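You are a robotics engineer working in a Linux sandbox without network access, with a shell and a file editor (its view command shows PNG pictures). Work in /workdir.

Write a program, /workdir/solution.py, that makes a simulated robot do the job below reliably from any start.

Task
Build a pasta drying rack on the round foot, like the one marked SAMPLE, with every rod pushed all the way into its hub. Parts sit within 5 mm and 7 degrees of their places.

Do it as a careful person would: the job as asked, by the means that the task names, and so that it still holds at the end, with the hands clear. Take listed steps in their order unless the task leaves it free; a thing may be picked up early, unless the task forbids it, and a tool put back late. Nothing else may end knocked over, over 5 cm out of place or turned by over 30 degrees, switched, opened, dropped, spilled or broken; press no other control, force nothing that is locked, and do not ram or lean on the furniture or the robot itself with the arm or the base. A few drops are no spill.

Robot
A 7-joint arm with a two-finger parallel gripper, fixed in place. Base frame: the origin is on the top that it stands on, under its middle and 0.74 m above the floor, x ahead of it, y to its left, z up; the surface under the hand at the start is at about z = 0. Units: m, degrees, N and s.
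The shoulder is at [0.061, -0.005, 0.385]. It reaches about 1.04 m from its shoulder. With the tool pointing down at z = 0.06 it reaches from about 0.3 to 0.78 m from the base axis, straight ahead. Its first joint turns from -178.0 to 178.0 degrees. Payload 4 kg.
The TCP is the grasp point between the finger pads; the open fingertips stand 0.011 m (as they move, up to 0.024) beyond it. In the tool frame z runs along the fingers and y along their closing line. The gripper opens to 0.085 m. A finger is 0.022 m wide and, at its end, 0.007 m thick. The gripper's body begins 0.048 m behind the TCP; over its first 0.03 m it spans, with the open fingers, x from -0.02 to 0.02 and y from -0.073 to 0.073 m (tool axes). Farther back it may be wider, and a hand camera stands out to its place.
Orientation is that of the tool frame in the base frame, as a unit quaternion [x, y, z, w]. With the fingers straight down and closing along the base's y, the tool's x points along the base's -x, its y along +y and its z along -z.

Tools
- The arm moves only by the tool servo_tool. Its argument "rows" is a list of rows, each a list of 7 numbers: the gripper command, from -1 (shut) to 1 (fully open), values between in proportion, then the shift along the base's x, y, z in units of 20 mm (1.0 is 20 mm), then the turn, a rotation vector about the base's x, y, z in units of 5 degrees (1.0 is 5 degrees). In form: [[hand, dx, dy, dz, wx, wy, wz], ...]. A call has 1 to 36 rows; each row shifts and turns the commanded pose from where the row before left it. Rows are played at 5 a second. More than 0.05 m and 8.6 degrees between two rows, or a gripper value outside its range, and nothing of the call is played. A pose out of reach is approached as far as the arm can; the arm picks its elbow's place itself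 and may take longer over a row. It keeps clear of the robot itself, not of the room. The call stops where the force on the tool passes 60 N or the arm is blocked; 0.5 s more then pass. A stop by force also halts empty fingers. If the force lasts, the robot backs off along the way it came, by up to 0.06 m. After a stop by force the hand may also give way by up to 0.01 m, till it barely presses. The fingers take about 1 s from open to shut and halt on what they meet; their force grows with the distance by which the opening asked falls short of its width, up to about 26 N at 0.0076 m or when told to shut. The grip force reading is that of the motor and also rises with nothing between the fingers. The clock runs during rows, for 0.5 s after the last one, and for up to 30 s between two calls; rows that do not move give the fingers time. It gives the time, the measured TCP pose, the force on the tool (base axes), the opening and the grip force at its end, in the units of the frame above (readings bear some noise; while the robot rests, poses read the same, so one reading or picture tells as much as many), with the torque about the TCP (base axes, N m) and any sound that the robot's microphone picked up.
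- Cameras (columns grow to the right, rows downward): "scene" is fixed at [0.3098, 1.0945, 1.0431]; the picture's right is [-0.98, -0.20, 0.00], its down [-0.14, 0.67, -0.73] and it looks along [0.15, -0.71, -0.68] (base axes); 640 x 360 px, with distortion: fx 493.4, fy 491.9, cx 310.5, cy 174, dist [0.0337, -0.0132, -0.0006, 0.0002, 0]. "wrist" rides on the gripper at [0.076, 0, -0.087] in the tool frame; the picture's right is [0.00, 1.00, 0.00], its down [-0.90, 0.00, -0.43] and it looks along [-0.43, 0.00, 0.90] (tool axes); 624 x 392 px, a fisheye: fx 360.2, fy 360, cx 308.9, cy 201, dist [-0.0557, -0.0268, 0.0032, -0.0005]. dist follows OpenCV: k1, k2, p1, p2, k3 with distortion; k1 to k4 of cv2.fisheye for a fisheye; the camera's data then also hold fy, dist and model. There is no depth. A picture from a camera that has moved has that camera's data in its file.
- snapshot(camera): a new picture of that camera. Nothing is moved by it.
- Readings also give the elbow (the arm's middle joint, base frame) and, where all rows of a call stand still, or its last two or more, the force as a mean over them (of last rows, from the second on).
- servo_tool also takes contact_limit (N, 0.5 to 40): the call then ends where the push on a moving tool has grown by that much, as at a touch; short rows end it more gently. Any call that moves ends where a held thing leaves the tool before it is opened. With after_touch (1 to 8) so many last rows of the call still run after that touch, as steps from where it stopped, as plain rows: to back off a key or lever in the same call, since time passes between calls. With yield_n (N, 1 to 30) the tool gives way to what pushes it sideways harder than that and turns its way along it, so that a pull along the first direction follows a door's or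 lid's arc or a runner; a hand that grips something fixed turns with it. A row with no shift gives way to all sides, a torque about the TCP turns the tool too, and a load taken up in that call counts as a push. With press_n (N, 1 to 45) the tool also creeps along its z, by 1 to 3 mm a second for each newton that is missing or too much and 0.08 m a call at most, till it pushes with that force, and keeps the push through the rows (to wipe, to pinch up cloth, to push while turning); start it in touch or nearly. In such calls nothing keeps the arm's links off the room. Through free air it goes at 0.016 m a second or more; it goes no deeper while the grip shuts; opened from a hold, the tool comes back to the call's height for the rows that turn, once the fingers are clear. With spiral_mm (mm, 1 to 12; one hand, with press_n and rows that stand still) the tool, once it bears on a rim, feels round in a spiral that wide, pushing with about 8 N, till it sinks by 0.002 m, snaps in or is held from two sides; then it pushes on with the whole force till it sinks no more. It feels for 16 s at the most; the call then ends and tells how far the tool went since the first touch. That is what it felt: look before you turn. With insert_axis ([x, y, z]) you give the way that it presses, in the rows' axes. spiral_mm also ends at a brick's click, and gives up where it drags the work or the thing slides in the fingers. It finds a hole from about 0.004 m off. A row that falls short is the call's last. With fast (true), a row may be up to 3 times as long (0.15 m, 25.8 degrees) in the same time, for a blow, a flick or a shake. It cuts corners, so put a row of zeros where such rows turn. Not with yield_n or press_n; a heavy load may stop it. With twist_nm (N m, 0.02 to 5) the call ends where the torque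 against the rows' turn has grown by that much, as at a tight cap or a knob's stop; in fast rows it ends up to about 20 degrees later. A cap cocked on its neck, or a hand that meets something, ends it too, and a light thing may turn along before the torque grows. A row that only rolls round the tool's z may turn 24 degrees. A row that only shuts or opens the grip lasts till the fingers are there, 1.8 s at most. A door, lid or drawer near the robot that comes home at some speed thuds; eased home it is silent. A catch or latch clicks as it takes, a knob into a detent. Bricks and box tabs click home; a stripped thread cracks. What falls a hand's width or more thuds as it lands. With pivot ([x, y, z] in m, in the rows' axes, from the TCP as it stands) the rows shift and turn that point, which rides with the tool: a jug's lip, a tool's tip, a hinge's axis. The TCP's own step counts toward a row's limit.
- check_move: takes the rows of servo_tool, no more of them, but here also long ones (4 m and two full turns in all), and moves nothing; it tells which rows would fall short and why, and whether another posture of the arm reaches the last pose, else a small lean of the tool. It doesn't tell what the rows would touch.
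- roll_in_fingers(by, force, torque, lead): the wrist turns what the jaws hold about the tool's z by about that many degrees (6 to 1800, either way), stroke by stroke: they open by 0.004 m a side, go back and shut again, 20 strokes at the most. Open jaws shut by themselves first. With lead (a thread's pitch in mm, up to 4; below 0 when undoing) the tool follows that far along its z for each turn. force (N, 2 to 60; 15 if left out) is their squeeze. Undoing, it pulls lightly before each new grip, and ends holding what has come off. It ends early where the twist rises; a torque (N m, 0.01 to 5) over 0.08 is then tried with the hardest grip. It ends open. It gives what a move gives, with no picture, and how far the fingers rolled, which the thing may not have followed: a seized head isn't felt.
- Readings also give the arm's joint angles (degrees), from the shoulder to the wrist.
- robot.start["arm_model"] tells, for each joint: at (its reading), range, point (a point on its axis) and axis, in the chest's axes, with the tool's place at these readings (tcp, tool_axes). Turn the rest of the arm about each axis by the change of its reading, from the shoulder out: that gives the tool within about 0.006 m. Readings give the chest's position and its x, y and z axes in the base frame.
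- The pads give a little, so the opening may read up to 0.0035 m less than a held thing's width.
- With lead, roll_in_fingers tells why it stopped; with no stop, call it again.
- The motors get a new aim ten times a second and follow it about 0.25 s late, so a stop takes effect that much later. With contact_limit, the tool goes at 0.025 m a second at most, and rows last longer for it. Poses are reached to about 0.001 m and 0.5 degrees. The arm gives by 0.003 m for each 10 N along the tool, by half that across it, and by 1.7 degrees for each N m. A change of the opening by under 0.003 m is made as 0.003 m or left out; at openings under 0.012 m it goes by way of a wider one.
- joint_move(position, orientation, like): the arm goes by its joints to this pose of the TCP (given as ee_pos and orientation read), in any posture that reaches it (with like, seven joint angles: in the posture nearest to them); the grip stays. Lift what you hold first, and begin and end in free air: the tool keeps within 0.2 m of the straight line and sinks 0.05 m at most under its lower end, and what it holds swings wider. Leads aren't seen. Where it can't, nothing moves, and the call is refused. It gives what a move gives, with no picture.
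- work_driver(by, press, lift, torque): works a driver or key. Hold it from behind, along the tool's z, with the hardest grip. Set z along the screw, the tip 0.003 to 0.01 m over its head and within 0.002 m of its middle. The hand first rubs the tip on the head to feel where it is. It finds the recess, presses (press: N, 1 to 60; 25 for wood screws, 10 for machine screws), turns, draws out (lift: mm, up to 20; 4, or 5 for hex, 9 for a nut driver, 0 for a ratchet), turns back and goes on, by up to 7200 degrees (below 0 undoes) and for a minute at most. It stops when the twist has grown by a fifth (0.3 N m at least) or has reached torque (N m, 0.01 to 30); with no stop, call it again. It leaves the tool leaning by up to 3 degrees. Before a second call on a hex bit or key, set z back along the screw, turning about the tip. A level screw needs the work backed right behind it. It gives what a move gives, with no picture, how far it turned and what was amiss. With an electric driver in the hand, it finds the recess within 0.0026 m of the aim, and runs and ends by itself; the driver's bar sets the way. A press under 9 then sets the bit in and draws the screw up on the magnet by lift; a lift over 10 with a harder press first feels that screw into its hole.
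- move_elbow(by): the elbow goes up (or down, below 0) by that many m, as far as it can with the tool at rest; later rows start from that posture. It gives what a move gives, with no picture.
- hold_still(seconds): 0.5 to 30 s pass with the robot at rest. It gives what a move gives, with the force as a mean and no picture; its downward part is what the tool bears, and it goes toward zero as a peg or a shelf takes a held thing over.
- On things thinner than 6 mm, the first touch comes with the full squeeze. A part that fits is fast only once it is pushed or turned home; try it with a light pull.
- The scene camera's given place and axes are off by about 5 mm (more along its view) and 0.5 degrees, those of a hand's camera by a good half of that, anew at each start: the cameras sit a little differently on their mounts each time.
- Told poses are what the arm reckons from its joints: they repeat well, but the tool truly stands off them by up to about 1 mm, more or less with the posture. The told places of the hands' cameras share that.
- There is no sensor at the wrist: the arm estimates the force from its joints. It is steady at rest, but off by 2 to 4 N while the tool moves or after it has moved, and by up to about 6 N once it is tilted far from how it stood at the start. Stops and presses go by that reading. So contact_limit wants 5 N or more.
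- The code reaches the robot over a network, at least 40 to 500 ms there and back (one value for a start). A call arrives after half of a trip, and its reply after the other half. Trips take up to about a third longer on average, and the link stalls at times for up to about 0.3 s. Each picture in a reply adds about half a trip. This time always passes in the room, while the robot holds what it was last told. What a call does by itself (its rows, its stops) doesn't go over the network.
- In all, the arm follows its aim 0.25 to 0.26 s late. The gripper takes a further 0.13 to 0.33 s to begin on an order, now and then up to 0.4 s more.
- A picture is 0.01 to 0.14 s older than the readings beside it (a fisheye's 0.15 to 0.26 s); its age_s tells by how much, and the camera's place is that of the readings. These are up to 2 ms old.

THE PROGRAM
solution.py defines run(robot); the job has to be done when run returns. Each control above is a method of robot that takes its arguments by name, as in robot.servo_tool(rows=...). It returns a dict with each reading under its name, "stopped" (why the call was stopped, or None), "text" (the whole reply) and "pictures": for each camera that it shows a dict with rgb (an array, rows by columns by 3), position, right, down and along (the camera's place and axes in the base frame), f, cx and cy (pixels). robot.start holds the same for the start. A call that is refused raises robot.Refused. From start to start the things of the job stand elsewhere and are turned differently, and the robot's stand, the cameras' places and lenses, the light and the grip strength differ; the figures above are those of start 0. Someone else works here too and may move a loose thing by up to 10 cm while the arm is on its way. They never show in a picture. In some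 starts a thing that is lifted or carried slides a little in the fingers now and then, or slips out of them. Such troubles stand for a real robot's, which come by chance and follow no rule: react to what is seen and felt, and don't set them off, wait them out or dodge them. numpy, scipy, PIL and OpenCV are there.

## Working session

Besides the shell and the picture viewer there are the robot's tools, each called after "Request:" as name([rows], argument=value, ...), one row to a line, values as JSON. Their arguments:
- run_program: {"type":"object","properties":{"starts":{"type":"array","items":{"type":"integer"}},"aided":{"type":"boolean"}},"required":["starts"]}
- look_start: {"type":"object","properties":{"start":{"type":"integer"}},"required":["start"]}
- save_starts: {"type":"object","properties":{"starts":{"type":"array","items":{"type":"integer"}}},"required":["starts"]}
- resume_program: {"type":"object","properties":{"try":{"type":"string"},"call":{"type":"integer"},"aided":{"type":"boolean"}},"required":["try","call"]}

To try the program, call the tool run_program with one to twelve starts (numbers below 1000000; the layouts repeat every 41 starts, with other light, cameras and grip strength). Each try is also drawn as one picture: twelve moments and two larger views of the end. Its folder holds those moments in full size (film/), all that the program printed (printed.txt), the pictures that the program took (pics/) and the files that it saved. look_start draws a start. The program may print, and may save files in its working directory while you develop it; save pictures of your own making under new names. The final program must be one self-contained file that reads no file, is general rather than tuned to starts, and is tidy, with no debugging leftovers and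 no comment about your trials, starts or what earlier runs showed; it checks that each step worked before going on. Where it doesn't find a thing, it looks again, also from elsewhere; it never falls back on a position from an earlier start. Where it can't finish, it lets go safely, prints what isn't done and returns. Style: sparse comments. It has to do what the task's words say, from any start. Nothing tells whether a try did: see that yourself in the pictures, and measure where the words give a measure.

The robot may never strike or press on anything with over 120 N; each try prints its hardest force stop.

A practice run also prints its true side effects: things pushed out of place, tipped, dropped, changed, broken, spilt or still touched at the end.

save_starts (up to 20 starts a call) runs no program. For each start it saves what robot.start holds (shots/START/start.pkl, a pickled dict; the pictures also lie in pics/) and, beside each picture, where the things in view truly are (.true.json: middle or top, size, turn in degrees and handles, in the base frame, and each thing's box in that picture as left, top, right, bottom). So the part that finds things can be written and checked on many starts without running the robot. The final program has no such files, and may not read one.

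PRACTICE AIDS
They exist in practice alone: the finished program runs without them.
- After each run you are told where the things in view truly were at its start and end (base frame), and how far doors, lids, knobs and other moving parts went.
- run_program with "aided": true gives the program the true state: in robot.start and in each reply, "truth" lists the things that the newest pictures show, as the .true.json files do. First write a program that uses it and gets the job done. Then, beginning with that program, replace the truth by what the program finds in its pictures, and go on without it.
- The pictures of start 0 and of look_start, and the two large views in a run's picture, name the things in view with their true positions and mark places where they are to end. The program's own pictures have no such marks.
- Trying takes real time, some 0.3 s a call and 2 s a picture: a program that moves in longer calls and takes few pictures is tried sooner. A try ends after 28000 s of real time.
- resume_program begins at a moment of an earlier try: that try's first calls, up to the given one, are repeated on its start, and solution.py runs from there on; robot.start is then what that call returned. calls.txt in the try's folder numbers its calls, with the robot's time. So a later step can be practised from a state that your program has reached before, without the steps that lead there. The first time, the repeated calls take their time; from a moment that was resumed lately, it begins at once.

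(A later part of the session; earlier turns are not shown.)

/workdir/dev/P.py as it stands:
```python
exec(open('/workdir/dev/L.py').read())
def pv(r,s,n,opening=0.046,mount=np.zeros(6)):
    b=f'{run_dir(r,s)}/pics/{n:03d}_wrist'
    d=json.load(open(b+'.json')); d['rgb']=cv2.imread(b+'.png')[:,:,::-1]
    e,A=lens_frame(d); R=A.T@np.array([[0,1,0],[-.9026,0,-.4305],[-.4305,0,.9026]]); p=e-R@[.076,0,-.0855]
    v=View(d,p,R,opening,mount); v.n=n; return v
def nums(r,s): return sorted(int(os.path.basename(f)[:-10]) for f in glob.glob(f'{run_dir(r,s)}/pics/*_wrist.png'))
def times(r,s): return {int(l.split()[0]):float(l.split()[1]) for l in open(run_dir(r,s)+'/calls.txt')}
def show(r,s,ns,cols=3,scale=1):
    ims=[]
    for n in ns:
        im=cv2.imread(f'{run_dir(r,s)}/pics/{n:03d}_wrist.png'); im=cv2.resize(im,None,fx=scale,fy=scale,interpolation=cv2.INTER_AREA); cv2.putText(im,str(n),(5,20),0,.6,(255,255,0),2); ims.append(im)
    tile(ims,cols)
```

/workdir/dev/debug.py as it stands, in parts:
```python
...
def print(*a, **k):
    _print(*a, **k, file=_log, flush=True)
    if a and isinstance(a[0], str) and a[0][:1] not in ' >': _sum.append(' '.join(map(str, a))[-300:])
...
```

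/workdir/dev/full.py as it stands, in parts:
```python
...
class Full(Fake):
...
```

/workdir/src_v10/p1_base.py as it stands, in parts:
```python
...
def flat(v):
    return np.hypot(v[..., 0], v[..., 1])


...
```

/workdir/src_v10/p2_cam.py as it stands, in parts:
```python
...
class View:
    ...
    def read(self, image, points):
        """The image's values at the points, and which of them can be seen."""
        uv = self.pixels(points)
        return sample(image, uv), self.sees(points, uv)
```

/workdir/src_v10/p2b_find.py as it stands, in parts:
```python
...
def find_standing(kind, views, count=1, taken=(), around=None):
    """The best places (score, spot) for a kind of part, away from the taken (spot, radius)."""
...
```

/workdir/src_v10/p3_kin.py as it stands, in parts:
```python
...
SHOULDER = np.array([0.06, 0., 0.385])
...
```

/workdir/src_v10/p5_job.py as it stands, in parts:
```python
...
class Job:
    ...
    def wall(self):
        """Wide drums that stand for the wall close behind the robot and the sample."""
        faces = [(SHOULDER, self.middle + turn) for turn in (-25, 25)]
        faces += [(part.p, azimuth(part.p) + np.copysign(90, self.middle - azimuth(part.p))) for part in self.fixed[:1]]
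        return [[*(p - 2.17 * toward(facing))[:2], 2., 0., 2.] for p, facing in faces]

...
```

Request:
run_program(starts=[150,191,143,132,156,131,141,152,120,121,122,123])

```text
start 150: the program ran to its end; ended at 1330 s after 579 calls; force stops 0; side effects: none; picture: runs/065_start150/film.png
truly, at the start (base frame, m): round rack foot middle [0.386, 0.239, 0.02], turned 117.0 degrees; rack post middle [0.261, 0.067, 0.083], turned 175.0 degrees; rack hub middle [0.398, 0.434, 0.031], turned 132.0 degrees; drying rod middle [0.718, 0.155, 0.018], turned 143.0 degrees; drying rod middle [0.694, 0.173, 0.018], turned 143.0 degrees; drying rod middle [0.669, 0.192, 0.018], turned 143.0 degrees; drying rod middle [0.643, 0.211, 0.018], turned 143.0 degrees; rack hub middle [-0.017, 0.257, 0.031], turned -122.0 degrees; drying rod middle [0.617, 0.23, 0.018], turned 143.0 degrees; drying rod middle [0.592, 0.25, 0.018], turned 143.0 degrees; drying rod middle [0.246, 0.493, 0.018], turned 169.0 degrees; drying rod middle [0.215, 0.499, 0.018], turned 169.0 degrees; rack hub middle [0.061, 0.359, 0.031], turned -47.0 degrees; drying rod middle [0.183, 0.505, 0.018], turned 169.0 degrees; drying rod middle [0.152, 0.511, 0.018], turned 169.0 degrees; drying rod middle [0.12, 0.518, 0.018], turned 169.0 degrees
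truly, at the end (base frame, m): round rack foot middle [0.386, 0.239, 0.02], turned 118.0 degrees; rack post middle [0.386, 0.239, 0.107], turned -153.0 degrees; rack hub middle [0.386, 0.239, 0.205], turned 117.0 degrees; drying rod middle [0.39, 0.328, 0.292], turned -3.0 degrees; drying rod middle [0.313, 0.288, 0.246], turned 57.0 degrees; drying rod middle [0.427, 0.161, 0.2], turned -152.0 degrees; drying rod middle [0.348, 0.319, 0.2], turned 26.0 degrees; rack hub middle [0.387, 0.24, 0.296], turned -93.0 degrees; drying rod middle [0.308, 0.199, 0.2], turned 118.0 degrees; drying rod middle [0.466, 0.278, 0.2], turned -62.0 degrees; drying rod middle [0.435, 0.313, 0.246], turned -34.0 degrees; drying rod middle [0.339, 0.165, 0.246], turned 147.0 degrees; rack hub middle [0.387, 0.239, 0.251], turned -33.0 degrees; drying rod middle [0.461, 0.192, 0.246], turned -122.0 degrees; drying rod middle [0.383, 0.151, 0.292], turned 177.0 degrees; drying rod middle [0.299, 0.244, 0.293], turned 87.0 degrees
The rack is built.

start 191: the program ran to its end; ended at 1096 s after 512 calls; force stops 0; side effects: none; picture: runs/065_start191/film.png
truly, at the start (base frame, m): round rack foot middle [0.386, 0.239, 0.02], turned 117.0 degrees; rack post middle [0.261, 0.067, 0.083], turned 175.0 degrees; rack hub middle [0.398, 0.434, 0.031], turned 132.0 degrees; drying rod middle [0.718, 0.155, 0.018], turned 143.0 degrees; drying rod middle [0.694, 0.173, 0.018], turned 143.0 degrees; drying rod middle [0.669, 0.192, 0.018], turned 143.0 degrees; drying rod middle [0.643, 0.211, 0.018], turned 143.0 degrees; rack hub middle [-0.017, 0.257, 0.031], turned -122.0 degrees; drying rod middle [0.617, 0.23, 0.018], turned 143.0 degrees; drying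 rod middle [0.592, 0.25, 0.018], turned 143.0 degrees; drying rod middle [0.246, 0.493, 0.018], turned 169.0 degrees; drying rod middle [0.215, 0.499, 0.018], turned 169.0 degrees; rack hub middle [0.061, 0.359, 0.031], turned -47.0 degrees; drying rod middle [0.183, 0.505, 0.018], turned 169.0 degrees; drying rod middle [0.152, 0.511, 0.018], turned 169.0 degrees; drying rod middle [0.12, 0.518, 0.018], turned 169.0 degrees
truly, at the end (base frame, m): round rack foot middle [0.386, 0.239, 0.02], turned 119.0 degrees; rack post middle [0.386, 0.239, 0.107], turned -151.0 degrees; rack hub middle [0.387, 0.239, 0.205], turned 120.0 degrees; drying rod middle [0.389, 0.327, 0.292], turned -2.0 degrees; drying rod middle [0.311, 0.284, 0.247], turned 60.0 degrees; drying rod middle [0.428, 0.161, 0.2], turned -152.0 degrees; drying rod middle [0.345, 0.317, 0.2], turned 28.0 degrees; rack hub middle [0.387, 0.239, 0.296], turned -90.0 degrees; drying rod middle [0.309, 0.197, 0.2], turned 118.0 degrees; drying rod middle [0.463, 0.282, 0.2], turned -59.0 degrees; drying rod middle [0.433, 0.314, 0.246], turned -32.0 degrees; drying rod middle [0.342, 0.163, 0.246], turned 149.0 degrees; rack hub middle [0.387, 0.239, 0.251], turned -30.0 degrees; drying rod middle [0.462, 0.192, 0.246], turned -123.0 degrees; drying rod middle [0.386, 0.15, 0.292], turned 179.0 degrees; drying rod middle [0.299, 0.241, 0.292], turned 87.0 degrees
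The rack is built.

start 143: the program ran to its end; ended at 1167 s after 674 calls; force stops 0; side effects: none; picture: runs/065_start143/film.png
truly, at the start (base frame, m): round rack foot middle [0.296, 0.254, 0.02], turned -35.0 degrees; rack post middle [0.478, 0.15, 0.083], turned 75.0 degrees; rack hub middle [0.453, 0.3, 0.031], turned 56.0 degrees; drying rod middle [0.645, -0.06, 0.018], turned 138.0 degrees; drying rod middle [0.623, -0.04, 0.018], turned 138.0 degrees; drying rod middle [0.599, -0.019, 0.018], turned 138.0 degrees; drying rod middle [0.575, 0.002, 0.018], turned 138.0 degrees; rack hub middle [0.387, 0.086, 0.031], turned 53.0 degrees; drying rod middle [0.551, 0.024, 0.018], turned 138.0 degrees; drying rod middle [0.527, 0.045, 0.018], turned 138.0 degrees; drying rod middle [0.187, 0.384, 0.018], turned 123.0 degrees; drying rod middle [0.17, 0.411, 0.018], turned 123.0 degrees; rack hub middle [0.031, 0.277, 0.031], turned -4.0 degrees; drying rod middle [0.152, 0.438, 0.018], turned 123.0 degrees; drying rod middle [0.135, 0.465, 0.018], turned 123.0 degrees; drying rod middle [0.117, 0.492, 0.018], turned 123.0 degrees
truly, at the end (base frame, m): round rack foot middle [0.31, 0.315, 0.02], turned -38.0 degrees; rack post middle [0.31, 0.315, 0.107], turned 52.0 degrees; rack hub middle [0.31, 0.316, 0.205], turned 53.0 degrees; drying rod middle [0.392, 0.35, 0.293], turned -68.0 degrees; drying rod middle [0.229, 0.282, 0.292], turned 113.0 degrees; drying rod middle [0.344, 0.235, 0.292], turned -157.0 degrees; drying rod middle [0.277, 0.398, 0.292], turned 23.0 degrees; rack hub middle [0.311, 0.316, 0.251], turned 173.0 degrees; drying rod middle [0.398, 0.306, 0.246], turned -96.0 degrees; drying rod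 middle [0.223, 0.326, 0.246], turned 83.0 degrees; drying rod middle [0.363, 0.386, 0.2], turned -38.0 degrees; drying rod middle [0.257, 0.245, 0.2], turned 143.0 degrees; rack hub middle [0.311, 0.316, 0.296], turned 23.0 degrees; drying rod middle [0.24, 0.369, 0.2], turned 54.0 degrees; drying rod middle [0.381, 0.262, 0.2], turned -126.0 degrees; drying rod middle [0.3, 0.228, 0.246], turned 175.0 degrees
Setback: a rod did not go into its hole.
The rack is built.

start 132: the program ran to its end; ended at 1446 s after 739 calls; force stops 0; side effects: none; picture: runs/065_start132/film.png
truly, at the start (base frame, m): round rack foot middle [0.325, 0.315, 0.02], turned -26.0 degrees; rack post middle [0.179, 0.361, 0.083], turned -94.0 degrees; rack hub middle [0.285, 0.515, 0.031], turned 50.0 degrees; drying rod middle [0.635, 0.145, 0.018], turned 116.0 degrees; drying rod middle [0.622, 0.172, 0.018], turned 116.0 degrees; drying rod middle [0.609, 0.201, 0.018], turned 116.0 degrees; drying rod middle [0.595, 0.23, 0.018], turned 116.0 degrees; rack hub middle [-0.078, 0.418, 0.031], turned 81.0 degrees; drying rod middle [0.581, 0.259, 0.018], turned 116.0 degrees; drying rod middle [0.567, 0.288, 0.018], turned 116.0 degrees; drying rod middle [0.142, 0.546, 0.018], turned 119.0 degrees; drying rod middle [0.126, 0.574, 0.018], turned 119.0 degrees; rack hub middle [0.194, 0.215, 0.031], turned 151.0 degrees; drying rod middle [0.111, 0.602, 0.018], turned 119.0 degrees; drying rod middle [0.095, 0.63, 0.018], turned 119.0 degrees; drying rod middle [0.079, 0.658, 0.018], turned 119.0 degrees
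truly, at the end (base frame, m): round rack foot middle [0.325, 0.315, 0.02], turned -26.0 degrees; rack post middle [0.325, 0.315, 0.107], turned -117.0 degrees; rack hub middle [0.326, 0.316, 0.251], turned 93.0 degrees; drying rod middle [0.414, 0.322, 0.246], turned -86.0 degrees; drying rod middle [0.331, 0.228, 0.246], turned -176.0 degrees; drying rod middle [0.319, 0.404, 0.246], turned 5.0 degrees; drying rod middle [0.247, 0.355, 0.2], turned 64.0 degrees; rack hub middle [0.326, 0.316, 0.296], turned -147.0 degrees; drying rod middle [0.286, 0.237, 0.2], turned 154.0 degrees; drying rod middle [0.366, 0.394, 0.2], turned -28.0 degrees; drying rod middle [0.405, 0.277, 0.2], turned -116.0 degrees; drying rod middle [0.238, 0.311, 0.246], turned 93.0 degrees; rack hub middle [0.325, 0.316, 0.205], turned 153.0 degrees; drying rod middle [0.276, 0.389, 0.292], turned 34.0 degrees; drying rod middle [0.376, 0.243, 0.292], turned -145.0 degrees; drying rod middle [0.253, 0.267, 0.292], turned 124.0 degrees
The rack is built.

start 156: the program ran to its end; ended at 1112 s after 594 calls; force stops 0; side effects: none; picture: runs/065_start156/film.png
truly, at the start (base frame, m): round rack foot middle [0.346, 0.254, 0.02], turned 127.0 degrees; rack post middle [0.457, 0.066, 0.083], turned 115.0 degrees; rack hub middle [0.491, 0.288, 0.031], turned -112.0 degrees; drying rod middle [0.646, 0.056, 0.018], turned 121.0 degrees; drying rod middle [0.631, 0.082, 0.018], turned 121.0 degrees; drying rod middle [0.614, 0.109, 0.018], turned 121.0 degrees; drying rod middle [0.598, 0.137, 0.018], turned 121.0 degrees; rack hub middle [0.114, 0.53, 0.031], turned 135.0 degrees; drying rod middle [0.582, 0.164, 0.018], turned 121.0 degrees; drying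 rod middle [0.565, 0.192, 0.018], turned 121.0 degrees; drying rod middle [0.365, 0.435, 0.018], turned 118.0 degrees; drying rod middle [0.35, 0.463, 0.018], turned 118.0 degrees; rack hub middle [0.017, 0.334, 0.031], turned 59.0 degrees; drying rod middle [0.335, 0.492, 0.018], turned 118.0 degrees; drying rod middle [0.32, 0.52, 0.018], turned 118.0 degrees; drying rod middle [0.305, 0.548, 0.018], turned 118.0 degrees
truly, at the end (base frame, m): round rack foot middle [0.346, 0.253, 0.02], turned 129.0 degrees; rack post middle [0.346, 0.253, 0.107], turned 129.0 degrees; rack hub middle [0.346, 0.254, 0.205], turned -141.0 degrees; drying rod middle [0.434, 0.266, 0.293], turned -82.0 degrees; drying rod middle [0.259, 0.241, 0.292], turned 99.0 degrees; drying rod middle [0.334, 0.341, 0.292], turned 9.0 degrees; drying rod middle [0.264, 0.286, 0.246], turned 69.0 degrees; rack hub middle [0.346, 0.254, 0.296], turned -171.0 degrees; drying rod middle [0.377, 0.336, 0.246], turned -20.0 degrees; drying rod middle [0.293, 0.324, 0.2], turned 37.0 degrees; drying rod middle [0.416, 0.307, 0.2], turned -52.0 degrees; drying rod middle [0.277, 0.198, 0.2], turned 129.0 degrees; rack hub middle [0.346, 0.254, 0.251], turned 69.0 degrees; drying rod middle [0.402, 0.185, 0.2], turned -141.0 degrees; drying rod middle [0.314, 0.172, 0.246], turned 159.0 degrees; drying rod middle [0.429, 0.222, 0.246], turned -111.0 degrees
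The rack is built.

start 131: the program ran to its end; ended at 1150 s after 622 calls; force stops 0; side effects: none; picture: runs/065_start131/film.png
truly, at the start (base frame, m): round rack foot middle [0.387, 0.23, 0.02], turned -141.0 degrees; rack post middle [0.386, 0.42, 0.083], turned -6.0 degrees; rack hub middle [0.091, 0.272, 0.031], turned -65.0 degrees; drying rod middle [0.702, 0.068, 0.018], turned 139.0 degrees; drying rod middle [0.679, 0.088, 0.018], turned 139.0 degrees; drying rod middle [0.655, 0.109, 0.018], turned 139.0 degrees; drying rod middle [0.631, 0.13, 0.018], turned 139.0 degrees; rack hub middle [0.192, 0.136, 0.031], turned 51.0 degrees; drying rod middle [0.607, 0.151, 0.018], turned 139.0 degrees; drying rod middle [0.583, 0.172, 0.018], turned 139.0 degrees; drying rod middle [0.272, 0.503, 0.018], turned 130.0 degrees; drying rod middle [0.252, 0.527, 0.018], turned 130.0 degrees; rack hub middle [0.009, 0.516, 0.031], turned -2.0 degrees; drying rod middle [0.231, 0.552, 0.018], turned 130.0 degrees; drying rod middle [0.211, 0.576, 0.018], turned 130.0 degrees; drying rod middle [0.19, 0.601, 0.018], turned 130.0 degrees
truly, at the end (base frame, m): round rack foot middle [0.387, 0.23, 0.02], turned -140.0 degrees; rack post middle [0.387, 0.231, 0.107], turned -51.0 degrees; rack hub middle [0.387, 0.231, 0.251], turned -21.0 degrees; drying rod middle [0.47, 0.2, 0.246], turned -111.0 degrees; drying rod middle [0.357, 0.148, 0.247], turned 161.0 degrees; drying rod middle [0.444, 0.164, 0.2], turned -139.0 degrees; drying rod middle [0.332, 0.299, 0.2], turned 40.0 degrees; rack hub middle [0.387, 0.231, 0.205], turned 39.0 degrees; drying rod middle [0.319, 0.175, 0.2], turned 129.0 degrees; drying rod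 middle [0.454, 0.288, 0.2], turned -49.0 degrees; drying rod middle [0.419, 0.314, 0.246], turned -22.0 degrees; drying rod middle [0.304, 0.26, 0.246], turned 72.0 degrees; rack hub middle [0.388, 0.232, 0.296], turned -81.0 degrees; drying rod middle [0.374, 0.319, 0.292], turned 8.0 degrees; drying rod middle [0.401, 0.144, 0.292], turned 9.0 degrees; drying rod middle [0.3, 0.217, 0.292], turned 99.0 degrees
Setback: the rod slid in the fingers.
Setback: the rod slid in the fingers.
Setback: the rod slid in the fingers.
The rack is built.

start 141: the program ran to its end; ended at 1345 s after 644 calls; force stops 0; side effects: none; picture: runs/065_start141/film.png
truly, at the start (base frame, m): round rack foot middle [0.327, 0.385, 0.02], turned 42.0 degrees; rack post middle [0.468, 0.208, 0.083], turned 134.0 degrees; rack hub middle [0.059, 0.417, 0.031], turned -108.0 degrees; drying rod middle [0.63, 0.269, 0.018], turned 139.0 degrees; drying rod middle [0.607, 0.289, 0.018], turned 139.0 degrees; drying rod middle [0.583, 0.31, 0.018], turned 139.0 degrees; drying rod middle [0.559, 0.331, 0.018], turned 139.0 degrees; rack hub middle [0.301, 0.195, 0.031], turned -115.0 degrees; drying rod middle [0.535, 0.352, 0.018], turned 139.0 degrees; drying rod middle [0.511, 0.373, 0.018], turned 139.0 degrees; drying rod middle [0.169, 0.597, 0.018], turned 152.0 degrees; drying rod middle [0.141, 0.612, 0.018], turned 152.0 degrees; rack hub middle [0.337, 0.581, 0.031], turned -177.0 degrees; drying rod middle [0.113, 0.627, 0.018], turned 152.0 degrees; drying rod middle [0.084, 0.642, 0.018], turned 152.0 degrees; drying rod middle [0.056, 0.657, 0.018], turned 152.0 degrees
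truly, at the end (base frame, m): round rack foot middle [0.327, 0.385, 0.02], turned 44.0 degrees; rack post middle [0.327, 0.385, 0.107], turned 134.0 degrees; rack hub middle [0.327, 0.386, 0.296], turned -75.0 degrees; drying rod middle [0.304, 0.471, 0.292], turned 14.0 degrees; drying rod middle [0.242, 0.409, 0.246], turned 75.0 degrees; drying rod middle [0.351, 0.471, 0.246], turned -15.0 degrees; drying rod middle [0.265, 0.449, 0.2], turned 45.0 degrees; rack hub middle [0.327, 0.386, 0.205], turned -45.0 degrees; drying rod middle [0.263, 0.324, 0.2], turned 135.0 degrees; drying rod middle [0.39, 0.447, 0.2], turned -44.0 degrees; drying rod middle [0.389, 0.323, 0.2], turned -136.0 degrees; drying rod middle [0.301, 0.301, 0.246], turned 163.0 degrees; rack hub middle [0.327, 0.386, 0.251], turned -105.0 degrees; drying rod middle [0.412, 0.362, 0.246], turned -106.0 degrees; drying rod middle [0.349, 0.301, 0.292], turned -166.0 degrees; drying rod middle [0.242, 0.363, 0.292], turned 106.0 degrees
Setback: the arm ran into something.
Setback: the arm ran into something.
The rack is built.

start 152: the program ran to its end; ended at 1392 s after 651 calls; force stops 0; side effects: none; picture: runs/065_start152/film.png
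truly, at the start (base frame, m): round rack foot middle [0.4, 0.293, 0.02], turned -162.0 degrees; rack post middle [0.51, 0.178, 0.083], turned -1.0 degrees; rack hub middle [0.523, 0.384, 0.031], turned -125.0 degrees; drying rod middle [0.747, -0.033, 0.018], turned 153.0 degrees; drying rod middle [0.72, -0.019, 0.018], turned 153.0 degrees; drying rod middle [0.692, -0.005, 0.018], turned 153.0 degrees; drying rod middle [0.663, 0.009, 0.018], turned 153.0 degrees; rack hub middle [0.083, 0.367, 0.031], turned 148.0 degrees; drying rod middle [0.635, 0.024, 0.018], turned 153.0 degrees; drying rod middle [0.606, 0.038, 0.018], turned 153.0 degrees; drying rod middle [0.392, 0.493, 0.018], turned 130.0 degrees; drying rod middle [0.371, 0.518, 0.018], turned 130.0 degrees; rack hub middle [0.181, 0.257, 0.031], turned 34.0 degrees; drying rod middle [0.351, 0.542, 0.018], turned 130.0 degrees; drying rod middle [0.33, 0.567, 0.018], turned 130.0 degrees; drying rod middle [0.309, 0.591, 0.018], turned 130.0 degrees
truly, at the end (base frame, m): round rack foot middle [0.4, 0.293, 0.02], turned -161.0 degrees; rack post middle [0.401, 0.293, 0.107], turned 19.0 degrees; rack hub middle [0.401, 0.293, 0.205], turned -161.0 degrees; drying rod middle [0.487, 0.276, 0.293], turned 79.0 degrees; drying rod middle [0.314, 0.31, 0.292], turned 80.0 degrees; drying rod middle [0.384, 0.206, 0.292], turned 170.0 degrees; drying rod middle [0.417, 0.38, 0.292], turned -10.0 degrees; rack hub middle [0.401, 0.293, 0.296], turned 169.0 degrees; drying rod middle [0.468, 0.236, 0.246], turned -130.0 degrees; drying rod middle [0.342, 0.227, 0.246], turned 138.0 degrees; drying rod middle [0.484, 0.324, 0.2], turned -69.0 degrees; drying rod middle [0.317, 0.264, 0.2], turned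 109.0 degrees; rack hub middle [0.401, 0.293, 0.251], turned 139.0 degrees; drying rod middle [0.371, 0.376, 0.2], turned 19.0 degrees; drying rod middle [0.43, 0.21, 0.2], turned -161.0 degrees; drying rod middle [0.459, 0.36, 0.246], turned -41.0 degrees
Setback: the rod slid in the fingers.
Setback: the rod slid in the fingers.
The rack is built.

start 120: the program ran to its end; ended at 1080 s after 587 calls; force stops 0; side effects: none; picture: runs/065_start120/film.png
truly, at the start (base frame, m): round rack foot middle [0.487, -0.132, 0.02], turned 104.0 degrees; rack post middle [0.403, -0.36, 0.083], turned -145.0 degrees; rack hub middle [0.664, -0.144, 0.031], turned 157.0 degrees; drying rod middle [0.645, -0.443, 0.018], turned 110.0 degrees; drying rod middle [0.634, -0.415, 0.018], turned 110.0 degrees; drying rod middle [0.623, -0.385, 0.018], turned 110.0 degrees; drying rod middle [0.612, -0.355, 0.018], turned 110.0 degrees; rack hub middle [0.193, 0.07, 0.031], turned -136.0 degrees; drying rod middle [0.601, -0.325, 0.018], turned 110.0 degrees; drying rod middle [0.59, -0.295, 0.018], turned 110.0 degrees; drying rod middle [0.425, 0.144, 0.018], turned 71.0 degrees; drying rod middle [0.435, 0.174, 0.018], turned 71.0 degrees; rack hub middle [0.537, 0.051, 0.031], turned 128.0 degrees; drying rod middle [0.445, 0.205, 0.018], turned 71.0 degrees; drying rod middle [0.455, 0.235, 0.018], turned 71.0 degrees; drying rod middle [0.465, 0.265, 0.018], turned 71.0 degrees
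truly, at the end (base frame, m): round rack foot middle [0.487, -0.133, 0.02], turned 107.0 degrees; rack post middle [0.487, -0.133, 0.107], turned -163.0 degrees; rack hub middle [0.488, -0.133, 0.205], turned 107.0 degrees; drying rod middle [0.508, -0.047, 0.292], turned -13.0 degrees; drying rod middle [0.428, -0.198, 0.246], turned 138.0 degrees; drying rod middle [0.514, -0.217, 0.2], turned -161.0 degrees; drying rod middle [0.462, -0.049, 0.2], turned 18.0 degrees; rack hub middle [0.488, -0.133, 0.296], turned -104.0 degrees; drying rod middle [0.403, -0.159, 0.2], turned 107.0 degrees; drying rod middle [0.572, -0.108, 0.2], turned -72.0 degrees; drying rod middle [0.548, -0.069, 0.246], turned -43.0 degrees; drying rod middle [0.424, -0.073, 0.246], turned 47.0 degrees; rack hub middle [0.488, -0.133, 0.251], turned 136.0 degrees; drying rod middle [0.553, -0.193, 0.246], turned -132.0 degrees; drying rod middle [0.468, -0.219, 0.292], turned 167.0 degrees; drying rod middle [0.403, -0.112, 0.292], turned 76.0 degrees
The rack is built.

start 121: the program ran to its end; ended at 2038 s after 953 calls; force stops 0; side effects: dryer rod5 on the floor; picture: runs/065_start121/film.png
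truly, at the start (base frame, m): round rack foot middle [0.23, 0.168, 0.02], turned 12.0 degrees; rack post middle [0.5, 0.342, 0.083], turned 29.0 degrees; rack hub middle [0.47, 0.107, 0.031], turned 120.0 degrees; drying rod middle [0.755, 0.05, 0.018], turned 143.0 degrees; drying rod middle [0.731, 0.068, 0.018], turned 143.0 degrees; drying rod middle [0.705, 0.087, 0.018], turned 143.0 degrees; drying rod middle [0.68, 0.106, 0.018], turned 143.0 degrees; rack hub middle [0.307, 0.327, 0.031], turned 75.0 degrees; drying rod middle [0.654, 0.125, 0.018], turned 143.0 degrees; drying rod middle [0.628, 0.144, 0.018], turned 143.0 degrees; drying rod middle [0.263, 0.43, 0.018], turned 139.0 degrees; drying rod middle [0.239, 0.451, 0.018], turned 139.0 degrees; rack hub middle [0.381, 0.387, 0.031], turned 107.0 degrees; drying rod middle [0.215, 0.472, 0.018], turned 139.0 degrees; drying rod middle [0.19, 0.493, 0.018], turned 139.0 degrees; drying rod middle [0.166, 0.514, 0.018], turned 139.0 degrees
truly, at the end (base frame, m): round rack foot middle [0.338, 0.347, 0.02], turned 68.0 degrees; rack post middle [0.338, 0.347, 0.107], turned 68.0 degrees; rack hub middle [0.338, 0.347, 0.205], turned 158.0 degrees; drying rod middle [0.758, 0.048, 0.018], turned 143.0 degrees; drying rod middle [0.733, 0.067, 0.018], turned 143.0 degrees; drying rod middle [0.708, 0.086, 0.018], turned 143.0 degrees; drying rod middle [0.34, 0.168, 0.006], turned -113.0 degrees; rack hub middle [0.146, 0.329, 0.031], turned 65.0 degrees; drying rod middle [0.369, 0.43, 0.2], turned -20.0 degrees; drying rod middle [0.302, 0.267, 0.2], turned 155.0 degrees; drying rod middle [0.255, 0.377, 0.2], turned 71.0 degrees; rack hub middle [0.549, -0.002, 0.031], turned 100.0 degrees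; drying rod middle [0.144, 0.536, 0.018], turned 138.0 degrees; drying rod middle [0.419, 0.31, 0.2], turned -115.0 degrees; drying rod middle [0.193, 0.496, 0.018], turned -42.0 degrees; drying rod middle [0.216, 0.473, 0.018], turned 138.0 degrees
Setback: the rod is not seen properly in the fingers.
Setback: a rod was not found.
Setback: a rod was not found.
Setback: a rod did not go into its hole.
Setback: a rod did not go into its hole.
Setback: a rod did not go into its hole.
Setback: the rod slid in the fingers.
Setback: a rod did not go into its hole.
Setback: a rod did not go into its hole.
Setback: a rod did not go into its hole.
Setback: a rod did not go into its hole.
Setback: a rod did not go into its hole.
Setback: a rod did not go into its hole.
Setback: a rod did not go into its hole.
Setback: the rod slipped out of the fingers.
Giving up: too many setbacks.
Not in place: a rod of hub 1, hub, a rod of hub 2, a rod of hub 2, a rod of hub 2, a rod of hub 2, hub, a rod of hub 3, a rod of hub 3, a rod of hub 3, a rod of hub 3, knob.

start 122: the program ran to its end; ended at 1718 s after 837 calls; force stops 0; side effects: none; picture: runs/065_start122/film.png
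truly, at the start (base frame, m): round rack foot middle [0.433, 0.194, 0.02], turned -155.0 degrees; rack post middle [0.494, -0.05, 0.083], turned -99.0 degrees; rack hub middle [0.639, 0.153, 0.031], turned -121.0 degrees; drying rod middle [0.766, -0.135, 0.018], turned 126.0 degrees; drying rod middle [0.748, -0.111, 0.018], turned 126.0 degrees; drying rod middle [0.73, -0.085, 0.018], turned 126.0 degrees; drying rod middle [0.711, -0.059, 0.018], turned 126.0 degrees; rack hub middle [0.552, 0.095, 0.031], turned 18.0 degrees; drying rod middle [0.692, -0.033, 0.018], turned 126.0 degrees; drying rod middle [0.673, -0.007, 0.018], turned 126.0 degrees; drying rod middle [0.434, 0.373, 0.018], turned 105.0 degrees; drying rod middle [0.425, 0.404, 0.018], turned 105.0 degrees; rack hub middle [0.293, 0.03, 0.031], turned 140.0 degrees; drying rod middle [0.417, 0.435, 0.018], turned 105.0 degrees; drying rod middle [0.409, 0.466, 0.018], turned 105.0 degrees; drying rod middle [0.401, 0.497, 0.018], turned 105.0 degrees
truly, at the end (base frame, m): round rack foot middle [0.433, 0.194, 0.02], turned -155.0 degrees; rack post middle [0.433, 0.194, 0.107], turned -155.0 degrees; rack hub middle [0.433, 0.194, 0.251], turned 55.0 degrees; drying rod middle [0.521, 0.186, 0.292], turned 85.0 degrees; drying rod middle [0.346, 0.202, 0.292], turned 86.0 degrees; drying rod middle [0.426, 0.107, 0.293], turned 176.0 degrees; drying rod middle [0.441, 0.282, 0.292], turned -4.0 degrees; rack hub middle [0.433, 0.194, 0.205], turned 25.0 degrees; drying rod middle [0.505, 0.143, 0.246], turned -125.0 degrees; drying rod middle [0.362, 0.246, 0.246], turned 54.0 degrees; drying rod middle [0.514, 0.231, 0.2], turned -65.0 degrees; drying rod middle [0.353, 0.157,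 0.2], turned 115.0 degrees; rack hub middle [0.434, 0.194, 0.296], turned -96.0 degrees; drying rod middle [0.396, 0.274, 0.2], turned 25.0 degrees; drying rod middle [0.47, 0.114, 0.2], turned -155.0 degrees; drying rod middle [0.484, 0.267, 0.246], turned -35.0 degrees
Setback: the fingers missed the hub.
Setback: the rod slid in the fingers.
Setback: the rod slid in the fingers.
Setback: the rod slid in the fingers.
Setback: the rod slid in the fingers.
Setback: the rod slid in the fingers.
Setback: the rod slid in the fingers.
Setback: a rod did not go into its hole.
Setback: the rod slid in the fingers.
The rack is built.

start 123: the program ran to its end; ended at 1752 s after 754 calls; force stops 0; side effects: none; picture: runs/065_start123/film.png
truly, at the start (base frame, m): round rack foot middle [0.569, 0.083, 0.02], turned 127.0 degrees; rack post middle [0.799, 0.086, 0.083], turned -57.0 degrees; rack hub middle [0.163, 0.368, 0.031], turned -126.0 degrees; drying rod middle [0.807, -0.126, 0.018], turned 127.0 degrees; drying rod middle [0.788, -0.102, 0.018], turned 127.0 degrees; drying rod middle [0.769, -0.076, 0.018], turned 127.0 degrees; drying rod middle [0.75, -0.051, 0.018], turned 127.0 degrees; rack hub middle [0.218, 0.081, 0.031], turned 21.0 degrees; drying rod middle [0.731, -0.025, 0.018], turned 127.0 degrees; drying rod middle [0.712, 0.001, 0.018], turned 127.0 degrees; drying rod middle [0.384, 0.25, 0.018], turned 133.0 degrees; drying rod middle [0.362, 0.273, 0.018], turned 133.0 degrees; rack hub middle [0.402, 0.132, 0.031], turned 47.0 degrees; drying rod middle [0.34, 0.297, 0.018], turned 133.0 degrees; drying rod middle [0.318, 0.32, 0.018], turned 133.0 degrees; drying rod middle [0.296, 0.344, 0.018], turned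 133.0 degrees
truly, at the end (base frame, m): round rack foot middle [0.569, 0.083, 0.02], turned 127.0 degrees; rack post middle [0.799, 0.086, 0.083], turned -57.0 degrees; rack hub middle [0.163, 0.368, 0.031], turned -126.0 degrees; drying rod middle [0.807, -0.126, 0.018], turned 127.0 degrees; drying rod middle [0.788, -0.102, 0.018], turned 127.0 degrees; drying rod middle [0.769, -0.076, 0.018], turned 127.0 degrees; drying rod middle [0.75, -0.051, 0.018], turned 127.0 degrees; rack hub middle [0.218, 0.081, 0.031], turned 21.0 degrees; drying rod middle [0.731, -0.025, 0.018], turned 127.0 degrees; drying rod middle [0.712, 0.001, 0.018], turned 127.0 degrees; drying rod middle [0.384, 0.25, 0.018], turned 133.0 degrees; drying rod middle [0.362, 0.273, 0.018], turned 133.0 degrees; rack hub middle [0.402, 0.132, 0.031], turned 47.0 degrees; drying rod middle [0.34, 0.297, 0.018], turned 133.0 degrees; drying rod middle [0.318, 0.32, 0.018], turned 133.0 degrees; drying rod middle [0.296, 0.344, 0.018], turned 133.0 degrees
Setback: a knob was not found.
Setback: a knob was not found.
Setback: a knob was not found.
Setback: a knob was not found.
Setback: a knob was not found.
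Setback: a knob was not found.
Setback: a knob was not found.
Setback: a knob was not found.
Giving up: too many setbacks.
Not in place: foot, post, hub, a rod of hub 1, a rod of hub 1, a rod of hub 1, a rod of hub 1, hub, a rod of hub 2, a rod of hub 2, a rod of hub 2, a rod of hub 2, hub, a rod of hub 3, a rod of hub 3, a rod of hub 3, a rod of hub 3, knob.
```

```bash
cd /workdir && python - <<'E'
exec(open('dev/P.py').read())
N=nums(65,123); print(N[:50]); show(65,123,N[1:33],8,0.38)
E
```

```text
[0, 5, 7, 11, 15, 18, 20, 23, 26, 30, 33, 35, 38, 42, 44, 47, 50, 52, 55, 57, 63, 66, 68, 71, 73, 76, 78, 82, 85, 88, 91, 95, 97, 102, 104, 108, 110, 111, 117, 120, 123, 127, 129, 132, 134, 136, 140, 142, 144, 147]
```

View /workdir/pics/a.png

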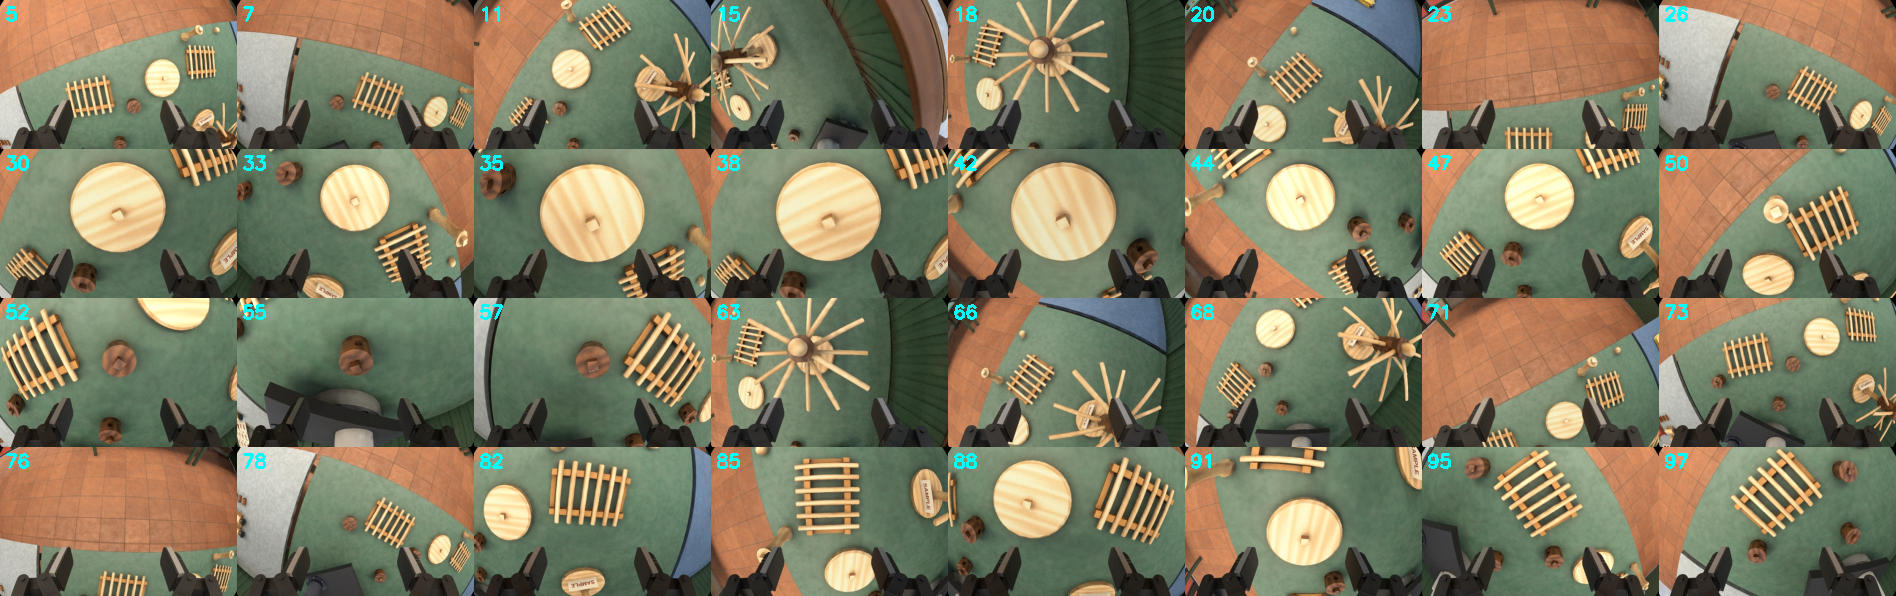

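```bash
cd /workdir && python - <<'E'
exec(open('dev/P.py').read())
N=nums(65,123); maps=[pv(65,123,n,.085) for n in N[1:9]]
for sc,s in find_standing('knob',maps,3): print(sc,s,flat(s-SHOULDER))
exec(open('dev/full.py').read())
rows=[]
for k in range(40):
    j=Full(k,0,0)
    for q in j.loose:
        w=min(flat(q.p-[x,y,0])-r for x,y,r,_,_ in j.wall())
        rows.append((k,q.kind,round(float(flat(q.p-SHOULDER)),3),round(float(w),3)))
print(sorted(rows,key=lambda r:-r[2])[:14]); print(sorted(rows,key=lambda r:r[2])[:5]); print(sorted(rows,key=lambda r:r[3])[:8])
E
```

```text
0.8775839009085484 [ 0.9874 -0.0723  0.    ] 0.9302413555587814
0.6550946525654462 [0.7927 0.0877 0.    ] 0.7378928708755021
0.6101440918097653 [ 0.0679 -0.3723  0.    ] 0.3723838073815773
[(0, 'knob', 0.938, 0.615), (13, 'rod', 0.835, 0.588), (13, 'rod', 0.803, 0.576), (11, 'rod', 0.796, 0.548), (32, 'rod', 0.784, 0.518), (22, 'knob', 0.777, 0.37), (35, 'rod', 0.775, 0.657), (19, 'rod', 0.774, 0.535), (13, 'rod', 0.771, 0.565), (11, 'rod', 0.764, 0.537), (19, 'rod', 0.759, 0.551), (0, 'rod', 0.758, 0.462), (32, 'rod', 0.755, 0.514), (11, 'post', 0.745, 0.75)]
[(38, 'hub', 0.148, 0.259), (37, 'hub', 0.161, 0.313), (0, 'hub', 0.177, 0.325), (8, 'hub', 0.191, 0.34), (2, 'hub', 0.199, 0.262)]
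[(26, 'hub', 0.253, 0.156), (23, 'hub', 0.246, 0.193), (27, 'hub', 0.269, 0.218), (20, 'hub', 0.28, 0.225), (33, 'hub', 0.337, 0.225), (10, 'hub', 0.41, 0.235), (38, 'hub', 0.148, 0.259), (2, 'hub', 0.199, 0.262)]
```

```bash
cd /workdir && python - <<'E'
exec(open('dev/P.py').read())
N=nums(65,121); print(len(N),N[:120]); show(65,121,N[48:96],8,0.38)
E
```

```text
287 [0, 5, 7, 11, 15, 18, 21, 23, 26, 29, 31, 35, 37, 40, 44, 46, 49, 52, 54, 57, 59, 62, 64, 73, 75, 83, 85, 92, 94, 103, 105, 113, 115, 122, 124, 131, 135, 142, 144, 151, 153, 160, 162, 169, 171, 180, 183, 190, 192, 201, 203, 210, 213, 218, 220, 225, 230, 236, 238, 243, 245, 250, 254, 260, 266, 267, 270, 279, 282, 286, 288, 291, 293, 296, 298, 300, 303, 305, 308, 311, 315, 318, 320, 322, 324, 326, 329, 331, 334, 336, 338, 341, 344, 348, 352, 355, 358, 361, 364, 367, 369, 371, 375, 377, 380, 382, 383, 387, 389, 391, 393, 395, 398, 401, 403, 406, 408, 410, 412, 415]
```

View /workdir/pics/a.png

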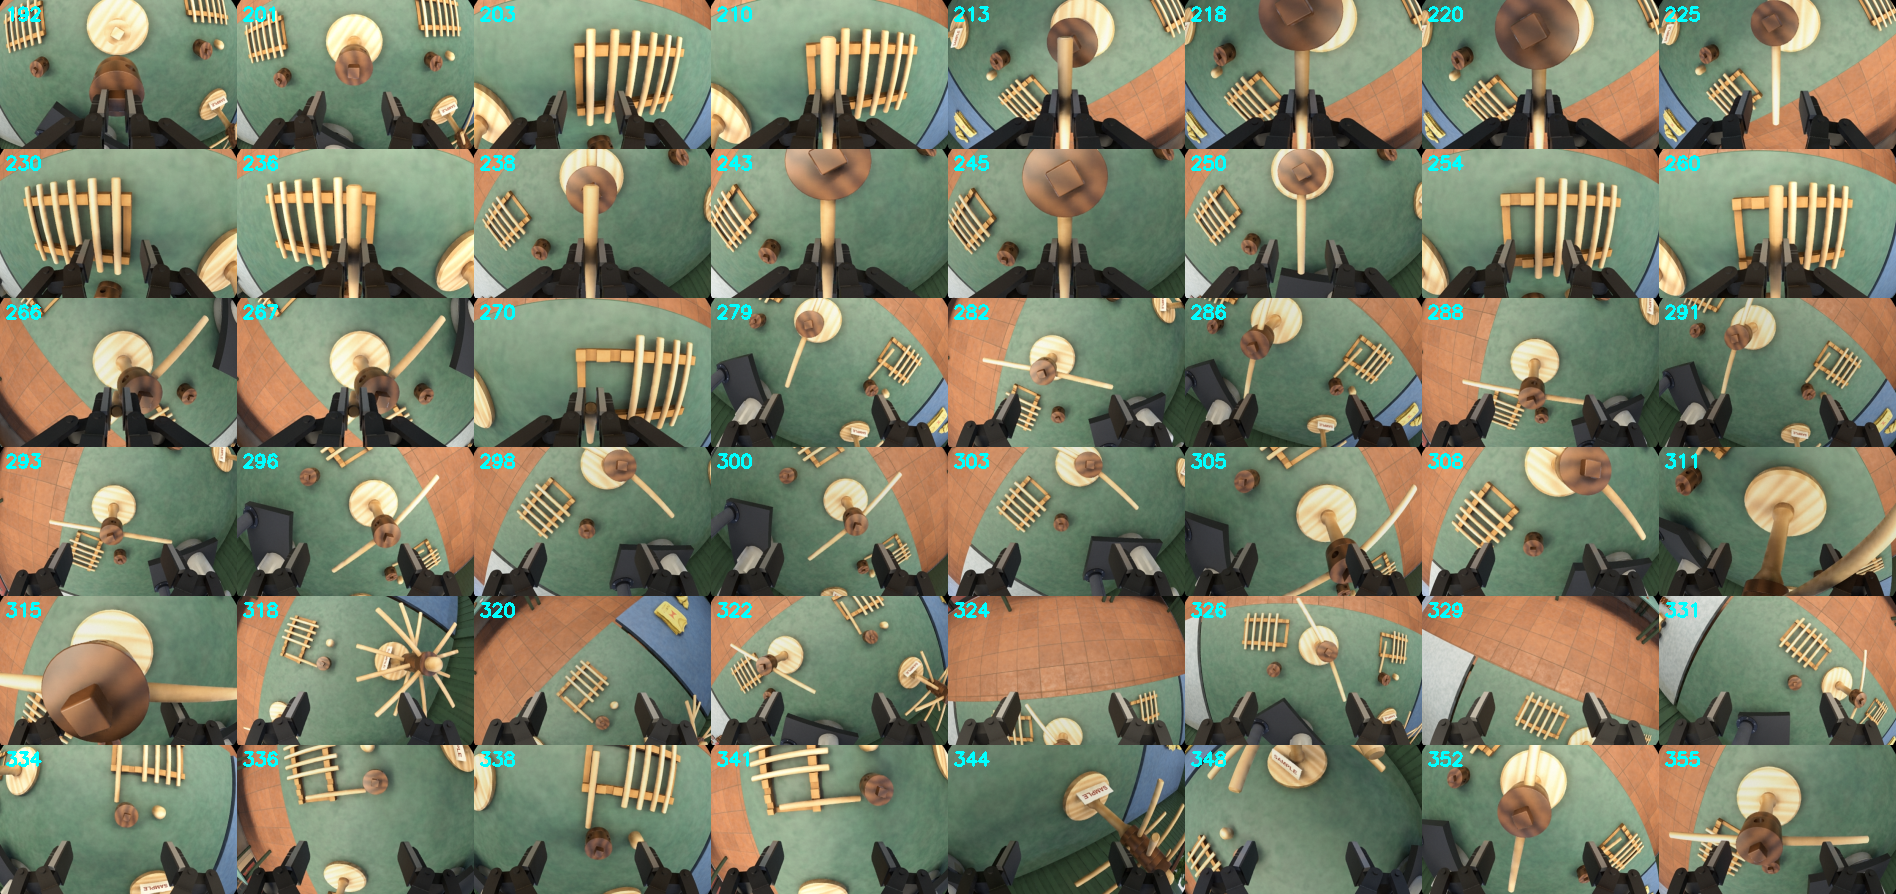

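```bash
cd /workdir && python - <<'E'
exec(open('dev/P.py').read())
N=nums(65,121); show(65,121,N[136:192],8,0.38); os.rename('pics/a.png','pics/b.png'); show(65,121,[266,270,334,336,338,341],3,1)
E
sed -n 228,256p runs/065_start121/calls.txt | tr '\n' ';'
```

```text
228 440.4 s snapshot;229 444.5 s servo_tool;230 448.4 s servo_tool;231 449.2 s snapshot;232 451.2 s servo_tool;233 453.5 s servo_tool;234 454.8 s servo_tool;235 456.4 s servo_tool;236 458.1 s servo_tool;237 460.6 s servo_tool;238 463.1 s servo_tool;239 463.9 s snapshot;240 466.3 s servo_tool;241 468.9 s servo_tool;242 469.6 s snapshot;243 472.7 s servo_tool;244 475.3 s servo_tool;245 476.8 s move_elbow;246 477.5 s snapshot;247 481.6 s servo_tool;248 482.3 s snapshot;249 486.9 s servo_tool;250 487.6 s snapshot;251 491.7 s servo_tool;252 492.4 s snapshot;253 496.2 s servo_tool;254 499.0 s servo_tool;255 499.7 s snapshot;256 503.8 s servo_tool;
```

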